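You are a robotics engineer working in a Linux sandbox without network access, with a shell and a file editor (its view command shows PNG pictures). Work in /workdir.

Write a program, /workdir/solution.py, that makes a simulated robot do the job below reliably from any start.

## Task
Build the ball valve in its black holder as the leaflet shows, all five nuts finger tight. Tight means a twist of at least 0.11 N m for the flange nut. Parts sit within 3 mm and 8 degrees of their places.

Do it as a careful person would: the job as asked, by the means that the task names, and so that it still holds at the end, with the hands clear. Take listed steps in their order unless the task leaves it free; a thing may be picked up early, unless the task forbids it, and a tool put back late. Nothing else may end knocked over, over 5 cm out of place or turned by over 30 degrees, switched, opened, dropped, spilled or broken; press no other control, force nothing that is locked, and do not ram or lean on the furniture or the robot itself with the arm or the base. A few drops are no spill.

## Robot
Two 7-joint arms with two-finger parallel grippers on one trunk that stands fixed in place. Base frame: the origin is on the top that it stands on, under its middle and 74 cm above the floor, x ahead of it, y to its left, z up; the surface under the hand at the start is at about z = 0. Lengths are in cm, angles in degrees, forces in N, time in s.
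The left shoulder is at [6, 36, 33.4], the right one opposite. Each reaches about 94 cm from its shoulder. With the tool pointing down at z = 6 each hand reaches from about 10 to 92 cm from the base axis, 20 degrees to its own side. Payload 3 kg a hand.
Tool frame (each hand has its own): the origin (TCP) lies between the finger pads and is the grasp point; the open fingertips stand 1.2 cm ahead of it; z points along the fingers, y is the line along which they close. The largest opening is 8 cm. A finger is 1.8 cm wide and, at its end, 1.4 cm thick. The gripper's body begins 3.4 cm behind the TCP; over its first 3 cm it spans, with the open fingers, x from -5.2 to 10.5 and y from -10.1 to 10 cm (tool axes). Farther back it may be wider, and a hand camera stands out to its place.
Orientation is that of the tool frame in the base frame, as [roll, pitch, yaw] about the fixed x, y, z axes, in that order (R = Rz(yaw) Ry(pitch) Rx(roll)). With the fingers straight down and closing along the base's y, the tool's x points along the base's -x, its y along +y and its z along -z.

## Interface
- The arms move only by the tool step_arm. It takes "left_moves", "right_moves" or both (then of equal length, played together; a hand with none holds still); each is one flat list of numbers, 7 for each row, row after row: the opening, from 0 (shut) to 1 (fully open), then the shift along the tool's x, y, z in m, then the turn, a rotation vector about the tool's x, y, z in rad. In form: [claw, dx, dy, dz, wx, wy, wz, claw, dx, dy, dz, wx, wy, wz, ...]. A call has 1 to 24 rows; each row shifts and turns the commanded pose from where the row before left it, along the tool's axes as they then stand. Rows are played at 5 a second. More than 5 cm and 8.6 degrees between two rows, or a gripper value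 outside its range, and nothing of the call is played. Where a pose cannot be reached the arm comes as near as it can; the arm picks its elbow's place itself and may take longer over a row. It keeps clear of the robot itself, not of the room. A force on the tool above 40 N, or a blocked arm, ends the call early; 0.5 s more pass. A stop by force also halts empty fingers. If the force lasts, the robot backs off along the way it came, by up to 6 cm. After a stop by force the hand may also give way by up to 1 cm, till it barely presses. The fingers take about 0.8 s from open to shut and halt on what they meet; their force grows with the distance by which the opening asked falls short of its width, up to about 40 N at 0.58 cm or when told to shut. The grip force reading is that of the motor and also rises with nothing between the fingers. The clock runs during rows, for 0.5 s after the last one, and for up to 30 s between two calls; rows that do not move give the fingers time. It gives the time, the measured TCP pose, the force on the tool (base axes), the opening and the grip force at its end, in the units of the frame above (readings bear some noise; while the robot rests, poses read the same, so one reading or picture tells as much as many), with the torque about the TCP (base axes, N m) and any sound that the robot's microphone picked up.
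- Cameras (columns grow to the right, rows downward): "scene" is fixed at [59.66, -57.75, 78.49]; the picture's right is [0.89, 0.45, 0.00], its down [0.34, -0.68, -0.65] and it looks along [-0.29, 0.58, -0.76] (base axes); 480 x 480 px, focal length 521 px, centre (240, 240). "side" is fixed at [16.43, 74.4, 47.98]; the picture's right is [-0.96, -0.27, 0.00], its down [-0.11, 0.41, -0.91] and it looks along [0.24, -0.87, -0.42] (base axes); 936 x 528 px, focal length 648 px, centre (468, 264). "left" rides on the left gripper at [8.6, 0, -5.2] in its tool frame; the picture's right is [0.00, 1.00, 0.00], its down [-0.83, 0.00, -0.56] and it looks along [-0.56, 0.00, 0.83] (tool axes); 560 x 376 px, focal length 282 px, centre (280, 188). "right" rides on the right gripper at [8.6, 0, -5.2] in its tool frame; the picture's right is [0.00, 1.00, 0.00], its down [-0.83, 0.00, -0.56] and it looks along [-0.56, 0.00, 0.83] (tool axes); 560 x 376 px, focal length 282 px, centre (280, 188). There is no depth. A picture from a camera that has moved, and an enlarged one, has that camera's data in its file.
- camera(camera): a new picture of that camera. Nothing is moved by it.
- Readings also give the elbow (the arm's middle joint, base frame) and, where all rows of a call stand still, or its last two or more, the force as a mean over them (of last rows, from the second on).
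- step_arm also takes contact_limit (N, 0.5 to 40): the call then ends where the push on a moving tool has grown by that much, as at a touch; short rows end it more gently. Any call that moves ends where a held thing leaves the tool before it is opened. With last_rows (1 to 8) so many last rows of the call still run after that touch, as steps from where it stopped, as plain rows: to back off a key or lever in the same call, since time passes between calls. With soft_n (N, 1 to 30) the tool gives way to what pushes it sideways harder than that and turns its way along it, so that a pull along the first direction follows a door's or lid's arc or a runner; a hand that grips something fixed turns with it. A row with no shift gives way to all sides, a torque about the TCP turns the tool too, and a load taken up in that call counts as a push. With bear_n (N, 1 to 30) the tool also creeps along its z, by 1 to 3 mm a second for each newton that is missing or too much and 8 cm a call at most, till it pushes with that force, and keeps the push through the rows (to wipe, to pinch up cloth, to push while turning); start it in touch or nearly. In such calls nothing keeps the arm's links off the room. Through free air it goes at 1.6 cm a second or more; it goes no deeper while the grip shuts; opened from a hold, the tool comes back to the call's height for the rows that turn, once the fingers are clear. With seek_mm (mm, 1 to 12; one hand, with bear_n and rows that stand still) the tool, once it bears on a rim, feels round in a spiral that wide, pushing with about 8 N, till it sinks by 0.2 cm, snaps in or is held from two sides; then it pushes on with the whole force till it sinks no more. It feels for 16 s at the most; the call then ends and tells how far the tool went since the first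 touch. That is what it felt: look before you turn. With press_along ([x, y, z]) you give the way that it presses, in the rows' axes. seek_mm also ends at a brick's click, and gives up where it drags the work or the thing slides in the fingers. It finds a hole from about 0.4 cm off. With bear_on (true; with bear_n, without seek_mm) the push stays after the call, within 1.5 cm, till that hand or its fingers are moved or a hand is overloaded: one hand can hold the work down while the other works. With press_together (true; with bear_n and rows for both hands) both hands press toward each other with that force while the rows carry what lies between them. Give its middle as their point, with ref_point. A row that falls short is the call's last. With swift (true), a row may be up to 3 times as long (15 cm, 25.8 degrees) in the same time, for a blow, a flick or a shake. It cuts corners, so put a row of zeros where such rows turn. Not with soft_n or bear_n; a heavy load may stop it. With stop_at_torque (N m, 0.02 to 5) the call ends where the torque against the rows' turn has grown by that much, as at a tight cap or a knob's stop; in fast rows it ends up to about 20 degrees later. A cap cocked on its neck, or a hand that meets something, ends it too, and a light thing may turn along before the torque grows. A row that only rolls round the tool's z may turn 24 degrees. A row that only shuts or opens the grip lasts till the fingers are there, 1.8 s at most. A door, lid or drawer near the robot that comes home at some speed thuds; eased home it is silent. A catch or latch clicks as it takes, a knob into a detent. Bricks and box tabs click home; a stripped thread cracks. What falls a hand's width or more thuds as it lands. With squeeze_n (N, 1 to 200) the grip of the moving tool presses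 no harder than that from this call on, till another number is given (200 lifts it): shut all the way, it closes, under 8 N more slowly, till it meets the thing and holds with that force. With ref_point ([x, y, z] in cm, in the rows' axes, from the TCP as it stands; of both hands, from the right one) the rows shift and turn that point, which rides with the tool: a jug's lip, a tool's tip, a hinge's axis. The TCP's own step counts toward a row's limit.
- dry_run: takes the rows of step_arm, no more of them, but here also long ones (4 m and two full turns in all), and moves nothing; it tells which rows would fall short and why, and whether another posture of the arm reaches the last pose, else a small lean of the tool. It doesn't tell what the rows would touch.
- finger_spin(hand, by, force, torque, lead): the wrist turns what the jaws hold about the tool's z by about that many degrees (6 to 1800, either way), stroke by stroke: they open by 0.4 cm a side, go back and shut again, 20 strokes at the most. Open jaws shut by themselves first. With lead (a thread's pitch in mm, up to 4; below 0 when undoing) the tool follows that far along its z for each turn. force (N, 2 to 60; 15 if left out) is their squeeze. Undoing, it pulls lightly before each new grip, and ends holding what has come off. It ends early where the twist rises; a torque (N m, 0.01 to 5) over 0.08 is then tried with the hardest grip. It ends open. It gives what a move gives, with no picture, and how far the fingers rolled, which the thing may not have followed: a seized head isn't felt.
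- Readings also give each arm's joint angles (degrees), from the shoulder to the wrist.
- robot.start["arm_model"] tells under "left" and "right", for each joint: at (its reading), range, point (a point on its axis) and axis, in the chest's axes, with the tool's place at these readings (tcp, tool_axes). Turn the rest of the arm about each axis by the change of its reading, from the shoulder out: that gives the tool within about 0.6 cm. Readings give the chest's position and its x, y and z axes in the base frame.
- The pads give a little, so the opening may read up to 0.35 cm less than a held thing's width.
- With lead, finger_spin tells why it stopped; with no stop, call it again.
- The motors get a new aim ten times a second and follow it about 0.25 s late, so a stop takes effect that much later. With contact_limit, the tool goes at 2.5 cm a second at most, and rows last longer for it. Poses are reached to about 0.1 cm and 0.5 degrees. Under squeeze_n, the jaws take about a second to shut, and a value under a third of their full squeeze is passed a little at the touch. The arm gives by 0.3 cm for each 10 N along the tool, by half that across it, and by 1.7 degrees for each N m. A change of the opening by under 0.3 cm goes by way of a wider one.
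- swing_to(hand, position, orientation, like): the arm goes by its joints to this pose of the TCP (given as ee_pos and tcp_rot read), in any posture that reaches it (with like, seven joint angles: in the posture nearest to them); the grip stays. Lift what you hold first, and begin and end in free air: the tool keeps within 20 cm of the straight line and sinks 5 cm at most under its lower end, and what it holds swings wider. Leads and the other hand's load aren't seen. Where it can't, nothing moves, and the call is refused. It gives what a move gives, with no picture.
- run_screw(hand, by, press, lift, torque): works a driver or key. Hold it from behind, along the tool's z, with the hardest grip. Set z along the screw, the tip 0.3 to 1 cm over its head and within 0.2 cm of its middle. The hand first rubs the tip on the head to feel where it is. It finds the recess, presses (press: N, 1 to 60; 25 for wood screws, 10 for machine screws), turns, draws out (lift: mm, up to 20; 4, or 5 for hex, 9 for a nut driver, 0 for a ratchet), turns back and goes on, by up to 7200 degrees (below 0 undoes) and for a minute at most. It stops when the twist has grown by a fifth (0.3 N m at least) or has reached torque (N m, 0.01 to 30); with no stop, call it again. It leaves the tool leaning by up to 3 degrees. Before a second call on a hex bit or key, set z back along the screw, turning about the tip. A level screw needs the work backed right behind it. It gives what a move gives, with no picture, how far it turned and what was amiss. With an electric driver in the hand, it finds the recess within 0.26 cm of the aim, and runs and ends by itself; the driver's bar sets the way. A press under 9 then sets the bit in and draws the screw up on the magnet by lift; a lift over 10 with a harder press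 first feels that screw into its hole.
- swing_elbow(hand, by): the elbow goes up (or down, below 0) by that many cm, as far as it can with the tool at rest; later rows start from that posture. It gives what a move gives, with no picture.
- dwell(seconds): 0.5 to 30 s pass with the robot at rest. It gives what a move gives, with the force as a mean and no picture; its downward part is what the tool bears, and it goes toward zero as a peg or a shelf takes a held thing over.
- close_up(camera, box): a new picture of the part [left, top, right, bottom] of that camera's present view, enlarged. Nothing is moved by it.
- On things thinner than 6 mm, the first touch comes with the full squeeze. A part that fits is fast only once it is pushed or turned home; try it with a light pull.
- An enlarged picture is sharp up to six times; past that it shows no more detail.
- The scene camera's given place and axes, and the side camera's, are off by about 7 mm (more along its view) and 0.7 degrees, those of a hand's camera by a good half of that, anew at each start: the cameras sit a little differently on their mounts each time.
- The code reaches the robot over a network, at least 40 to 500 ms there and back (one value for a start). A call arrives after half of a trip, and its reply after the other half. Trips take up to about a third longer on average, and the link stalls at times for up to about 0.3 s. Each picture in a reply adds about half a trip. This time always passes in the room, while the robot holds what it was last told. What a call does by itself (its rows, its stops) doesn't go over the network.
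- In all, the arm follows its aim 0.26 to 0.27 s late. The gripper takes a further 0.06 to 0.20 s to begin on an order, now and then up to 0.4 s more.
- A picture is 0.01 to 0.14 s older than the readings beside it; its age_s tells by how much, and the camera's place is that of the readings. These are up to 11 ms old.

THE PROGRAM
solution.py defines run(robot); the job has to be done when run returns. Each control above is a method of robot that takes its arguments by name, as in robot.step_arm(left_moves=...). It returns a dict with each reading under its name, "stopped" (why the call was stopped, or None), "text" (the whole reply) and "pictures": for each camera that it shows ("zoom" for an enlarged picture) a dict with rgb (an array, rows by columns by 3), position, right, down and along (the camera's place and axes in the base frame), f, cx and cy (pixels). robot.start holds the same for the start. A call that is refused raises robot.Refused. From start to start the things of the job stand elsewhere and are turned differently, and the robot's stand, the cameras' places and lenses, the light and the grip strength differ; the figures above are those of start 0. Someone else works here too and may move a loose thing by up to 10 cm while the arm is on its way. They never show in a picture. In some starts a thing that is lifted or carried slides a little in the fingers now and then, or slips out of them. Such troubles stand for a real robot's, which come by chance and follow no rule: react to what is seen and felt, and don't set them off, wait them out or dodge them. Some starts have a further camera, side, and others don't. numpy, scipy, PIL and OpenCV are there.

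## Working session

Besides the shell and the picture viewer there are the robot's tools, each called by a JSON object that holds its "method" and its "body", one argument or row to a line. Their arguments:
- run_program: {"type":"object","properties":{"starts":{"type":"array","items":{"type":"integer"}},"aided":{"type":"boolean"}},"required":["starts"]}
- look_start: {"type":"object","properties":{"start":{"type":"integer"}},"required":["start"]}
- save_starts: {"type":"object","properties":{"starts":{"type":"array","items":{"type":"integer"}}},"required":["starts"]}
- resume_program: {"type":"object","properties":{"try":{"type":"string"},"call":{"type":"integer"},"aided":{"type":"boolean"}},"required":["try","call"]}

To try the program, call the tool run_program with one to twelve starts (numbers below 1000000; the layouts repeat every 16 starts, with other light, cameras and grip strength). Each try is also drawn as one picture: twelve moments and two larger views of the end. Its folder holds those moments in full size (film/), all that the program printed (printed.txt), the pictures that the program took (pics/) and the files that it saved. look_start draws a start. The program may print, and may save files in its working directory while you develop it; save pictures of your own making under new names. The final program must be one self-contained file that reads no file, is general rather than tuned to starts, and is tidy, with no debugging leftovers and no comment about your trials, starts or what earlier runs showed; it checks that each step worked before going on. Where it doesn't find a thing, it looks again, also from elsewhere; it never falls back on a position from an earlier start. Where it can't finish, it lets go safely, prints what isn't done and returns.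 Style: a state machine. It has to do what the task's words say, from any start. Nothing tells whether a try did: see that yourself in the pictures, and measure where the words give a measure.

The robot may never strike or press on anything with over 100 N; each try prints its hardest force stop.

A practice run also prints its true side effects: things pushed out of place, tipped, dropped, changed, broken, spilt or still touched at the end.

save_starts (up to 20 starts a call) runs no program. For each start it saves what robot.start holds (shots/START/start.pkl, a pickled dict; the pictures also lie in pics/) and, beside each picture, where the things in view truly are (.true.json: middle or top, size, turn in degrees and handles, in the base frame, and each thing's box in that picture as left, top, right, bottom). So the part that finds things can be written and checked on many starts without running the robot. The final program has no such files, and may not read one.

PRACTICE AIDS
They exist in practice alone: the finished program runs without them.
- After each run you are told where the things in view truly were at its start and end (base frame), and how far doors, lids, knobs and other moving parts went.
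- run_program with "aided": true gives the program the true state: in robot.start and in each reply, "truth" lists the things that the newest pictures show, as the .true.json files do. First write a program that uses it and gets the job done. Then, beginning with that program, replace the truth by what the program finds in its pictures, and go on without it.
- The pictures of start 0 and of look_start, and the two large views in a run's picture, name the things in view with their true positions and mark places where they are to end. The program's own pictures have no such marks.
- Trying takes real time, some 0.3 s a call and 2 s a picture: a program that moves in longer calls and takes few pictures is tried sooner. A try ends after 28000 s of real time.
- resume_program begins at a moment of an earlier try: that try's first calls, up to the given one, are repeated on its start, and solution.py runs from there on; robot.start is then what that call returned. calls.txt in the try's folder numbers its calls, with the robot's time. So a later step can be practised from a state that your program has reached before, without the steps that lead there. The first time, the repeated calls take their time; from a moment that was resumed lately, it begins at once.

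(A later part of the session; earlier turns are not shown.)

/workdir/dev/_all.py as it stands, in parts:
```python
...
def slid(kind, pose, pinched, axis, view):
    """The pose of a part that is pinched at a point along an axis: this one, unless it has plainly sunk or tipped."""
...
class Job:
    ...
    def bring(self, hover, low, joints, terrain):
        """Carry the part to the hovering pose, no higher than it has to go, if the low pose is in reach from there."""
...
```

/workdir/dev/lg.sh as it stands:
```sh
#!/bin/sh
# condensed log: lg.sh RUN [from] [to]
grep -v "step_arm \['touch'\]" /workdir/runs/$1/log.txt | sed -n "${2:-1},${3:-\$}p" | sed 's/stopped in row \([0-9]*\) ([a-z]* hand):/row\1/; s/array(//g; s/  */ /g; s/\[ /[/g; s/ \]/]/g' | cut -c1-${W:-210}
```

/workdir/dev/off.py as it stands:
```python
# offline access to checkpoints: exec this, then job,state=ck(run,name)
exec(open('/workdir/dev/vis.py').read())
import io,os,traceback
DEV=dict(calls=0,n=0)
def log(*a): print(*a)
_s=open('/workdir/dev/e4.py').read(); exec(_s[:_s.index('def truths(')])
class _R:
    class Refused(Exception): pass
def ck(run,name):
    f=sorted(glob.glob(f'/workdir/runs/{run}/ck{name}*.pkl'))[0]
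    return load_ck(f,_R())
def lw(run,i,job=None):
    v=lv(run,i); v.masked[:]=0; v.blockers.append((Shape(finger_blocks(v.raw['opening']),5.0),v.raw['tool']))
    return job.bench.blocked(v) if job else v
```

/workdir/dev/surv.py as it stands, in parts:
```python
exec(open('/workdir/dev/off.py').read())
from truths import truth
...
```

```bash
cd /workdir; W=200 sh dev/lg.sh 020_start1 | sed 's/tilt.*| nut \[3.5 1.9 8.\]/|/; s/nut v[0-9]* //' | cut -c1-420 | grep -v "step_arm \[" ; W=300 sh dev/lg.sh 020_start1 | grep -m2 "step_arm \[";  tail -3 runs/020_start1/log.txt | cut -c1-500; cat /tmp/surv0.txt; grep -v "^$" /tmp/prof.txt | sed 's#/workdir/dev/##' | cut -c1-120 | head -30
```

```text
[460 0s] [3.53 1.89 8.11] yaw 12.0 | y-77 t0 
[465 1164s] TRIAL 0.11 extra 0 step 2.5 roll -35 rolled 18.6 open 1.23 T [-0.09, 0.0, -0.01, -0.03] F [-0.3, 0.0, 0.2] G 20.7 stop
[467 1165s] [3.53 1.88 8.13] yaw 56.5 | y-91 t0 
[472 1171s] TRIAL 0.13 extra 0 step 2.5 roll -20 rolled 5.2 open 1.25 T [-0.06, -0.01, -0.01, 0.0] F [0.1, 0.5, 0.2] G 20.9 stop
[474 1173s] [3.5 1.89 8.14] yaw 56.0 | y-93 t0 
[479 1179s] TRIAL 0.15 extra 0 step 2.5 roll -19 rolled 7.4 open 1.27 T [-0.03, 0.0, 0.0, -0.02] F [1.1, 0.0, -0.4] G 21.6 stop
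[481 1181s] [3.5 1.9 8.1] yaw 53.8 | y-96 t0 
[486 1187s] TRIAL 0.17 extra 0 step 2.5 roll -17 rolled 7.6 open 1.25 T [0.03, 0.0, 0.01, 0.04] F [-0.3, -0.9, -0.3] G 21.5 stop
[488 1188s] [3.5 1.91 8.1] yaw 51.5 | y-98 t0 
[493 1195s] TRIAL 0.19 extra 0 step 2.5 roll -14 rolled 10.4 open 1.26 T [0.09, 0.11, 0.07, 0.05] F [-1.8, -1.1, -0.7] G 20.4 stop
[495 1197s] [3.53 1.86 8.12] yaw 48.4 | y-101 t0 
[500 1203s] TRIAL 0.17 extra 0 step 5 roll -11 rolled 6.8 open 1.27 T [0.07, 0.06, 0.06, 0.02] F [0.0, -0.6, 0.7] G 21.4 stop
[502 1204s] [3.52 1.88 8.09] yaw 47.2 | y-102 t0 
[507 1212s] TRIAL 0.17 extra 0 step 1.2 roll -10 rolled 5.2 open 1.25 T [0.04, 0.0, 0.02, 0.04] F [-0.2, -1.0, 0.7] G 20.9 stop
[509 1213s] [3.5 1.9 8.1] yaw 47.3 | y-102 t0 
[514 1222s] TRIAL 0.15 extra 30 step 2.5 roll -40 rolled 30.3 open 1.26 T [-0.03, -0.03, -0.07, -0.05] F [-0.8, -1.2, 3.0] G 20.5 -
[516 1224s] [3.56 1.84 8.13] yaw 44.6 | y-102 t0 
[521 1232s] TRIAL 0.19 extra 30 step 2.5 roll -38 rolled 30.2 open 1.26 T [0.08, 0.0, 0.01, 0.0] F [-3.7, -3.6, 3.4] G 20.4 -
[523 1234s] [3.49 1.9 8.12] yaw 47.1 | y-101 t0 
[528 1243s] TRIAL 0.23 extra 30 step 2.5 roll -40 rolled 30.1 open 1.27 T [-0.02, -0.02, -0.03, -0.01] F [-2.8, -3.0, -0.2] G 21.0 -
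[530 1244s] [3.5 1.89 8.1] yaw 47.4 | y-101 t0 
[535 1253s] TRIAL 0.3 extra 30 step 2.5 roll -40 rolled 30.2 open 1.26 T [-0.05, -0.02, -0.04, -0.06] F [-3.5, -5.6, 0.5] G 21.0 -
[537 1255s] [3.5 1.89 8.11] yaw 48.0 | y-101 t0 
[542 1261s] TRIAL 0.15 extra 0 step 2.5 roll -11 rolled 5.2 open 1.28 T [-0.03, 0.01, 0.01, 0.0] F [-0.1, -0.2, -0.5] G 20.8 stop
[544 1262s] [3.51 1.88 8.11] yaw 107.3 | y-101 t0 
[549 1268s] TRIAL 0.17 extra 0 step 2.5 roll -10 rolled 6.9 open 1.28 T [0.08, 0.05, 0.05, 0.1] F [0.1, -0.1, 0.2] G 21.2 stop
[551 1270s] [3.53 1.86 8.11] yaw 101.7 | y-102 t0 
[556 1276s] TRIAL 0.19 extra 0 step 2.5 roll -5 rolled 1.6 open 1.28 T [0.02, 0.05, 0.11, 0.04] F [-0.2, -0.1, 0.2] G 20.8 stop
[558 1277s] [3.51 1.89 8.16] yaw 107.0 | y-102 t0 
[560 1291s] ! finger_spin ['fingers rolled: 2.0', 'strokes: 2', 'stopped: the twist at the wrist rose to the torque asked for']
[560 1291s] time: 1291.2 | left_ee_pos: [-20.95, 70.5, 73.09] | left_tcp_rot: [-180.0, 0.1, -52.2] | left_contact_force: [-0.4, 0.3, 0.2] | left_mean force: [-0.05, -0.13, -0.04] | left_wrist_torque: 
[462 1161s] ! step_arm ['row10 the torque grew by the amount asked; the commanded pose is now the measured one']
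[469 1169s] ! step_arm ['row5 the torque grew by the amount asked; the commanded pose is now the measured one']
[558 1277s]   nut v109 [3.51 1.89 8.16] yaw 107.0 tilt 0.2 h 0.18 | nut [3.5 1.9 8. ] y-102 t0 
[560 1291s]    ! finger_spin ['fingers rolled: 2.0', 'strokes: 2', 'stopped: the twist at the wrist rose to the torque asked for']
[560 1291s] time: 1291.2 | left_ee_pos: [-20.95, 70.5, 73.09] | left_tcp_rot: [-180.0, 0.1, -52.2] | left_contact_force: [-0.4, 0.3, 0.2] | left_mean force: [-0.05, -0.13, -0.04] | left_wrist_torque: [-0.05, -0.01, -0.01] | left_opening: 3.57 | left_grasp_force: 0.0 | left_joint angles: [-128.1, -0.1, 0.1, 55.2, 0.0, 124.8, -0.2] | left_elbow: [1.33, 42.25, 64.91] | right_ee_pos: [37.95, 7.53, 9.02] | right_tcp_rot: [-180.0, 0.1, -46.8] | right_contact_force: [0.1, 0.1, 0.0] | right_mean force: 
1 101s 34 spots 18 | nut t101 #6 0.78/0.78
2 110s 41 spots 16 | nut t0 #6 0.76/0.76
3 87s 34 spots 15 | 
5 59s 31 spots 17 | ball t0 #0 0.69/0.55 | steel t0 #2 0.67/0.67 | nut t101 #9 0.68/0.68 | nut t101 #6 0.71/0.71
6 67s 33 spots 16 | 
7 81s 36 spots 19 | 
8 79s 35 spots 18 | 
10 99s 39 spots 15 | 
12 86s 35 spots 16 | ball t0 #0 0.55/0.54
11 112s 37 spots 15 | ball t99 #0 0.61/0.54
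Tue Dec 22 15:41:59 2026    /tmp/prof
         36764946 function calls (36754645 primitive calls) in 112.393 seconds
   Ordered by: cumulative time
   List reduced from 434 to 28 due to restriction <28>
   ncalls  tottime  percall  cumtime  percall filename:lineno(function)
        1    0.000    0.000  112.393  112.393 {built-in method builtins.exec}
        1    0.009    0.009  112.393  112.393 <string>:1(<module>)
        1    0.000    0.000  112.384  112.384 surv.py:20(one)
        1    0.001    0.001  111.933  111.933 _all.py:1442(survey)
        1    0.002    0.002  111.815  111.815 _all.py:879(find_spots)
       64    0.009    0.000  109.539    1.712 _all.py:875(guess)
      159    0.042    0.000  109.530    0.689 _all.py:720(locate)
      159    0.360    0.002   73.107    0.460 _all.py:615(search)
    20927    0.328    0.000   72.278    0.003 _all.py:619(<genexpr>)
    13848   13.898    0.001   71.950    0.005 _all.py:555(sweep)
    22392    0.795    0.000   69.628    0.003 _all.py:578(model_edges)
    50330    0.566    0.000   45.796    0.001 _all.py:256(hides)
   219604   15.589    0.000   44.247    0.000 _all.py:184(hides)
    22392    1.289    0.000   38.507    0.002 _all.py:262(edges)
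      159    0.007    0.000   35.873    0.226 _all.py:741(best_fit)
    27938    1.299    0.000   33.767    0.001 _all.py:506(shows)
      728    0.282    0.000   25.816    0.035 _all.py:625(fit)
    22392    0.104    0.000   19.226    0.001 _all.py:259(contours)
    51976    4.423    0.000   19.122    0.000 _all.py:225(uprights)
  1247082    4.599    0.000   14.078    0.000 _all.py:21(unit)
     4872    0.253    0.000   12.766    0.003 _all.py:293(contours)
  3223978   12.266    0.000   12.266    0.000 {method 'reduce' of 'numpy.ufunc' objects}
84775/74494    0.056    0.000   10.100    0.000 {built-in method builtins.max}
```

```bash
cd /workdir
cat src/b_shapes.py; sed -n 14,40p src/a_head.py
```

```text
# ---------------------------------------------------------------- shapes


class Outline:
    """A convex polygon grown by a radius: a circle, a rounded rectangle or a hexagon."""

    def __init__(self, corners, radius=0.0):
        self.corners = np.array(corners, float).reshape(-1, 2)
        self.radius = radius
        sides = np.roll(self.corners, -1, axis=0) - self.corners
        self.normals = unit(sides[:, ::-1] * [1, -1])

    def depth(self, xy):
        """How far points lie inside; negative outside."""
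        if len(self.corners) == 1:
            return self.radius - np.hypot(xy[..., 0] - self.corners[0, 0], xy[..., 1] - self.corners[0, 1])
        beyond = xy @ self.normals.T - (self.corners * self.normals).sum(1)
        if self.radius == 0:
            return -beyond.max(-1)
        return self.radius - np.linalg.norm(np.maximum(beyond, 0), axis=-1) - np.minimum(beyond.max(-1), 0)

    def sample(self, spacing):
        """Points along the outline and their outward normals."""
        if len(self.corners) == 1:
            angles = np.linspace(0, 2 * np.pi, 4 * max(4, round(1.57 * self.radius / spacing)), endpoint=False)
            normals = np.c_[np.cos(angles), np.sin(angles)]
            return self.corners + self.radius * normals, normals
        points, normals = [], []
        for a, b, n, n_next in zip(self.corners, np.roll(self.corners, -1, axis=0),
                                   self.normals, np.roll(self.normals, -1, axis=0)):
            count = max(2, round(np.linalg.norm(b - a) / spacing))
            for share in (np.arange(count) + 0.5) / count:
                points.append(a + share * (b - a) + self.radius * n)
                normals.append(n)
            count = round(1.57 * self.radius / spacing)
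            for share in (np.arange(count) + 0.5) / max(count, 1):
                normals.append(unit(n + share * (n_next - n)))
                points.append(b + self.radius * normals[-1])
        return np.array(points), np.array(normals)

    def ridges(self, eye):
        """Where the upright edges of its prism stand as seen from the eye, and their normals."""
        if self.radius == 0:
            return self.corners, unit(self.normals + np.roll(self.normals, 1, axis=0))
        sight = self.corners - eye
        bearing = np.arctan2(sight[:, 1], sight[:, 0])
        swept = wrap(bearing - bearing[0], 2 * np.pi)
        outer = np.array([np.argmax(swept), np.argmin(swept)])
        graze = np.arcsin(np.minimum(self.radius / np.linalg.norm(sight[outer], axis=1), 1))
        angles = bearing[outer] + np.array([1, -1]) * (np.pi / 2 + graze)
        normals = np.c_[np.cos(angles), np.sin(angles)]
        return self.corners[outer] + self.radius * normals, normals


def circle(diameter, x=0.0, y=0.0):
    return Outline([x, y], diameter / 2)


def rectangle(length, width, radius=0.0, x=0.0, y=0.0):
    a, b = length / 2 - radius, width / 2 - radius
    return Outline(np.array([[a, -b], [a, b], [-a, b], [-a, -b]]) + [x, y], radius)


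def hexagon(flats):
    angles = np.radians(np.arange(6) * 60)
    return Outline(np.c_[np.cos(angles), np.sin(angles)] * flats / np.sqrt(3))


@dataclass
class Slab:
    """An outline drawn out from z = low to z = high, less its holes.

    edges names those that show in a picture: t(op), b(ottom), s(ides) and h(oles).
    """
    outline: Outline
    low: float
    high: float
    holes: tuple = ()
    edges: str = "tbsh"
    pose: np.ndarray = field(default_factory=lambda: np.eye(4))

    def depth(self, points):
        local = apply(inverse(self.pose), points)
        depth = np.minimum(local[..., 2] - self.low, self.high - local[..., 2])
        depth = np.minimum(depth, self.outline.depth(local[..., :2]))
        for hole in self.holes:
            depth = np.minimum(depth, -hole.depth(local[..., :2]))
        return depth

    def hides(self, points, eye):
        """Which of the points this slab hides from the eye."""
        back = inverse(self.pose)
        start = apply(back, points)
        ray = unit(apply(back, eye) - start)
        slope = np.where(np.abs(ray[:, 2]) < 1e-6, 1e-6, ray[:, 2])
        limits = (np.array([[self.low + 0.02], [self.high - 0.02]]) - start[:, 2]) / slope
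        middle = self.outline.corners.mean(0)
        size = np.linalg.norm(self.outline.corners[0] - middle) + self.outline.radius
        level = np.maximum((ray[:, :2] ** 2).sum(1), 1e-6)
        nearest = ((middle - start[:, :2]) * ray[:, :2]).sum(1) / level
        near = np.maximum(np.maximum(limits.min(0), nearest - size / np.sqrt(level)), 0.03)
        far = np.minimum(limits.max(0), nearest + size / np.sqrt(level))
        hidden = far > near
        steps = near[hidden, None] + (far - near)[hidden, None] * np.linspace(0, 1, 15)
        xy = start[hidden, None, :2] + steps[..., None] * ray[hidden, None, :2]
        inside = self.outline.depth(xy) > 0.015
        for hole in self.holes:
            inside &= hole.depth(xy) < -0.015
        hidden[hidden] = inside.any(1)
        return hidden

    def hull(self, spacing=0.25):
        """Points round its top and its bottom."""
        xy = self.outline.sample(spacing)[0] if self.outline.radius else self.outline.corners
        return apply(self.pose, np.vstack([np.c_[xy, np.full(len(xy), z)] for z in (self.low, self.high)]))

    def rims(self, spacing):
        """Points, tangents, side normals and face normals of the level edges."""
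        found = []
        outlines = [(self.outline, 1, "t" in self.edges, "b" in self.edges)]
        outlines += [(hole, -1, "h" in self.edges, "h" in self.edges and "b" in self.edges) for hole in self.holes]
        for outline, outward, top, bottom in outlines:
            xy, normals = outline.sample(spacing)
            zeros = np.zeros(len(xy))
            for shown, z, face in ((top, self.high, 1), (bottom, self.low, -1)):
                if shown:
                    found.append(np.stack([np.c_[xy, zeros + z], np.c_[-normals[:, 1], normals[:, 0], zeros],
                                           np.c_[outward * normals, zeros], np.outer(zeros + face, Z)]))
        return self._placed(found)

    def uprights(self, eye, spacing):
        """The same for the upright edges, which depend on where the eye is."""
        found = []
        if "s" in self.edges:
            count = max(1, round((self.high - self.low) / spacing))
            heights = self.low + (np.arange(count) + 0.5) / count * (self.high - self.low)
            local_eye = apply(inverse(self.pose), eye)[:2]
            if self.outline.depth(local_eye) < 0:
                for xy, normal in zip(*self.outline.ridges(local_eye)):
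                    found.append(np.array([[[*xy, z], Z, [*normal, 0], unit([*(local_eye - xy), 0])]
                                           for z in heights]).transpose(1, 0, 2))
        return self._placed(found)

    def _placed(self, found):
        edges = np.concatenate(found + [np.zeros((4, 0, 3))], axis=1) @ self.pose[:3, :3].T
        edges[0] += self.pose[:3, 3]
        return edges


class Shape:
    """A rigid body made of slabs."""

    def __init__(self, slabs, spacing=0.15):
        self.slabs = self.solids = slabs
        self.spacing = spacing
        self.rims = np.concatenate([slab.rims(spacing) for slab in slabs], axis=1)
        self.hull = np.vstack([slab.hull() for slab in slabs])

    def depth(self, points):
        return np.max([slab.depth(points) for slab in self.solids], axis=0)

    def hides(self, points, eye):
        return np.any([slab.hides(points, eye) for slab in self.slabs], axis=0)

    def contours(self, eye):
        return [slab.uprights(eye, self.spacing) for slab in self.slabs]

    def edges(self, eye):
        """Points and tangents of the edges that show from the eye, all in the body's frame."""
        points, tangents, sides, faces = np.concatenate([self.rims] + self.contours(eye), axis=1)
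        sight = eye - points
        facing = ((sight * sides).sum(1) > 0) | ((sight * faces).sum(1) > 0)
        points, tangents = points[facing], tangents[facing]
        shown = ~self.hides(points, eye)
        return points[shown], tangents[shown]


class BallShape(Shape):
    """Slabs around a sphere that is bored along x."""

    def __init__(self, slabs, radius, bore):
        super().__init__(slabs)
        self.radius = radius
        self.flat = np.sqrt(radius ** 2 - bore ** 2 / 4)
        self.solids = slabs + [Slab(circle(2 * radius), -1.4, 1.4)]
        for side in (90, -90):
            rim = Slab(circle(2 * radius), 0, self.flat, (circle(bore),), "h", turn(Y, side)).rims(self.spacing)
            rim[2] = rim[0]
            self.rims = np.concatenate([self.rims, rim], axis=1)
        girth = Slab(circle(2 * radius), 0, 0, pose=turn(Y, 90)).hull()
        self.hull = np.vstack([self.hull, self.rims[0], girth])

    def hides(self, points, eye):
        ray = unit(eye - points)
        nearest = points + ray * np.maximum(-(points * ray).sum(1), 0)[:, None]
        inside = np.linalg.norm(nearest, axis=1) < self.radius - 0.02
        return super().hides(points, eye) | (inside & (np.abs(nearest[:, 0]) < self.flat))

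    def contours(self, eye):
        axes = align(Z, unit(eye))[:3, :3]
        rise = min(self.radius / np.linalg.norm(eye), 0.9)
        around = circle(2).sample(self.spacing / self.radius)[1]
        normals = np.c_[around * np.sqrt(1 - rise ** 2), np.full(len(around), rise)] @ axes.T
        tangents = np.c_[-around[:, 1], around[:, 0], np.zeros(len(around))] @ axes.T
        facing = np.outer(np.where(np.abs(normals[:, 0]) * self.radius < self.flat, 1, -1), eye)
        return super().contours(eye) + [np.stack([self.radius * normals, tangents, facing, facing])]


from scipy.spatial.transform import Rotation

# ---------------------------------------------------------------- geometry

X, Y, Z = np.eye(3)


def unit(v):
    v = np.asarray(v, float)
    return v / np.maximum(np.linalg.norm(v, axis=-1, keepdims=True), 1e-12)


def frame(origin=(0, 0, 0), rotation=None):
    pose = np.eye(4)
    pose[:3, 3] = origin
    if rotation is not None:
        pose[:3, :3] = rotation
    return pose


def shift(x=0.0, y=0.0, z=0.0):
    return frame((x, y, z))


def turn(axis, degrees):
    return frame(rotation=cv2.Rodrigues(unit(axis) * np.radians(degrees))[0])
```

```bash
cd /workdir && wc -l src/*.py && ls dev runs
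```

```text
    94 src/a_head.py
   208 src/b_shapes.py
   146 src/c_parts.py
   232 src/d_vision.py
   258 src/e_finding.py
    64 src/f_kinematics.py
    55 src/g_terrain.py
   207 src/h_arm.py
   284 src/i_bench.py
   255 src/j_grips.py
    93 src/k_nuts.py
   494 src/l_job.py
  2390 total
dev:
_all.py
cal012.pkl
cal1.py
common0.py
det1.py
det2.py
det3.py
det4.py
dims.py
e1.py
e2.py
e3.py
e4.py
e5.py
e6.py
exp.py
exp2.py
exset.py
hooks.py
kit1.py
kit2.py
kit3.py
lg.sh
lib0.py
lint.py
loc1.py
mk.sh
mont.py
mount0.pkl
mount0b.pkl
off.py
plan1.py
plan2.py
plan3.py
plan4.py
plan5.py
show.py
smoke.py
src_ctx5
sub.py
surv.py
t1.py
t2.py
t3.py
t4.py
t_ck.py
tile.py
truths.py
vis.py

runs:
002_start0
003_start0
004_start0
005_start0
006_start0
007_start0
008_start0
009_start0
010_start0
011_start0
012_start1
012_start11
012_start2
012_start6
013_start0
013_start13
013_start2
014_start1
014_start10
014_start11
014_start12
014_start14
014_start15
014_start2
014_start3
014_start4
014_start5
014_start6
014_start7
015_start0
015_start4
015_start8
016_start0
016_start5
017_start0
017_start4
017_start9
018_start1
018_start10
018_start11
018_start12
018_start13
018_start14
018_start2
018_start3
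018_start5
018_start6
018_start7
018_start8
019_start1
019_start10
019_start11
019_start12
019_start13
019_start14
019_start2
019_start3
019_start5
019_start6
019_start7
019_start8
020_start1
```

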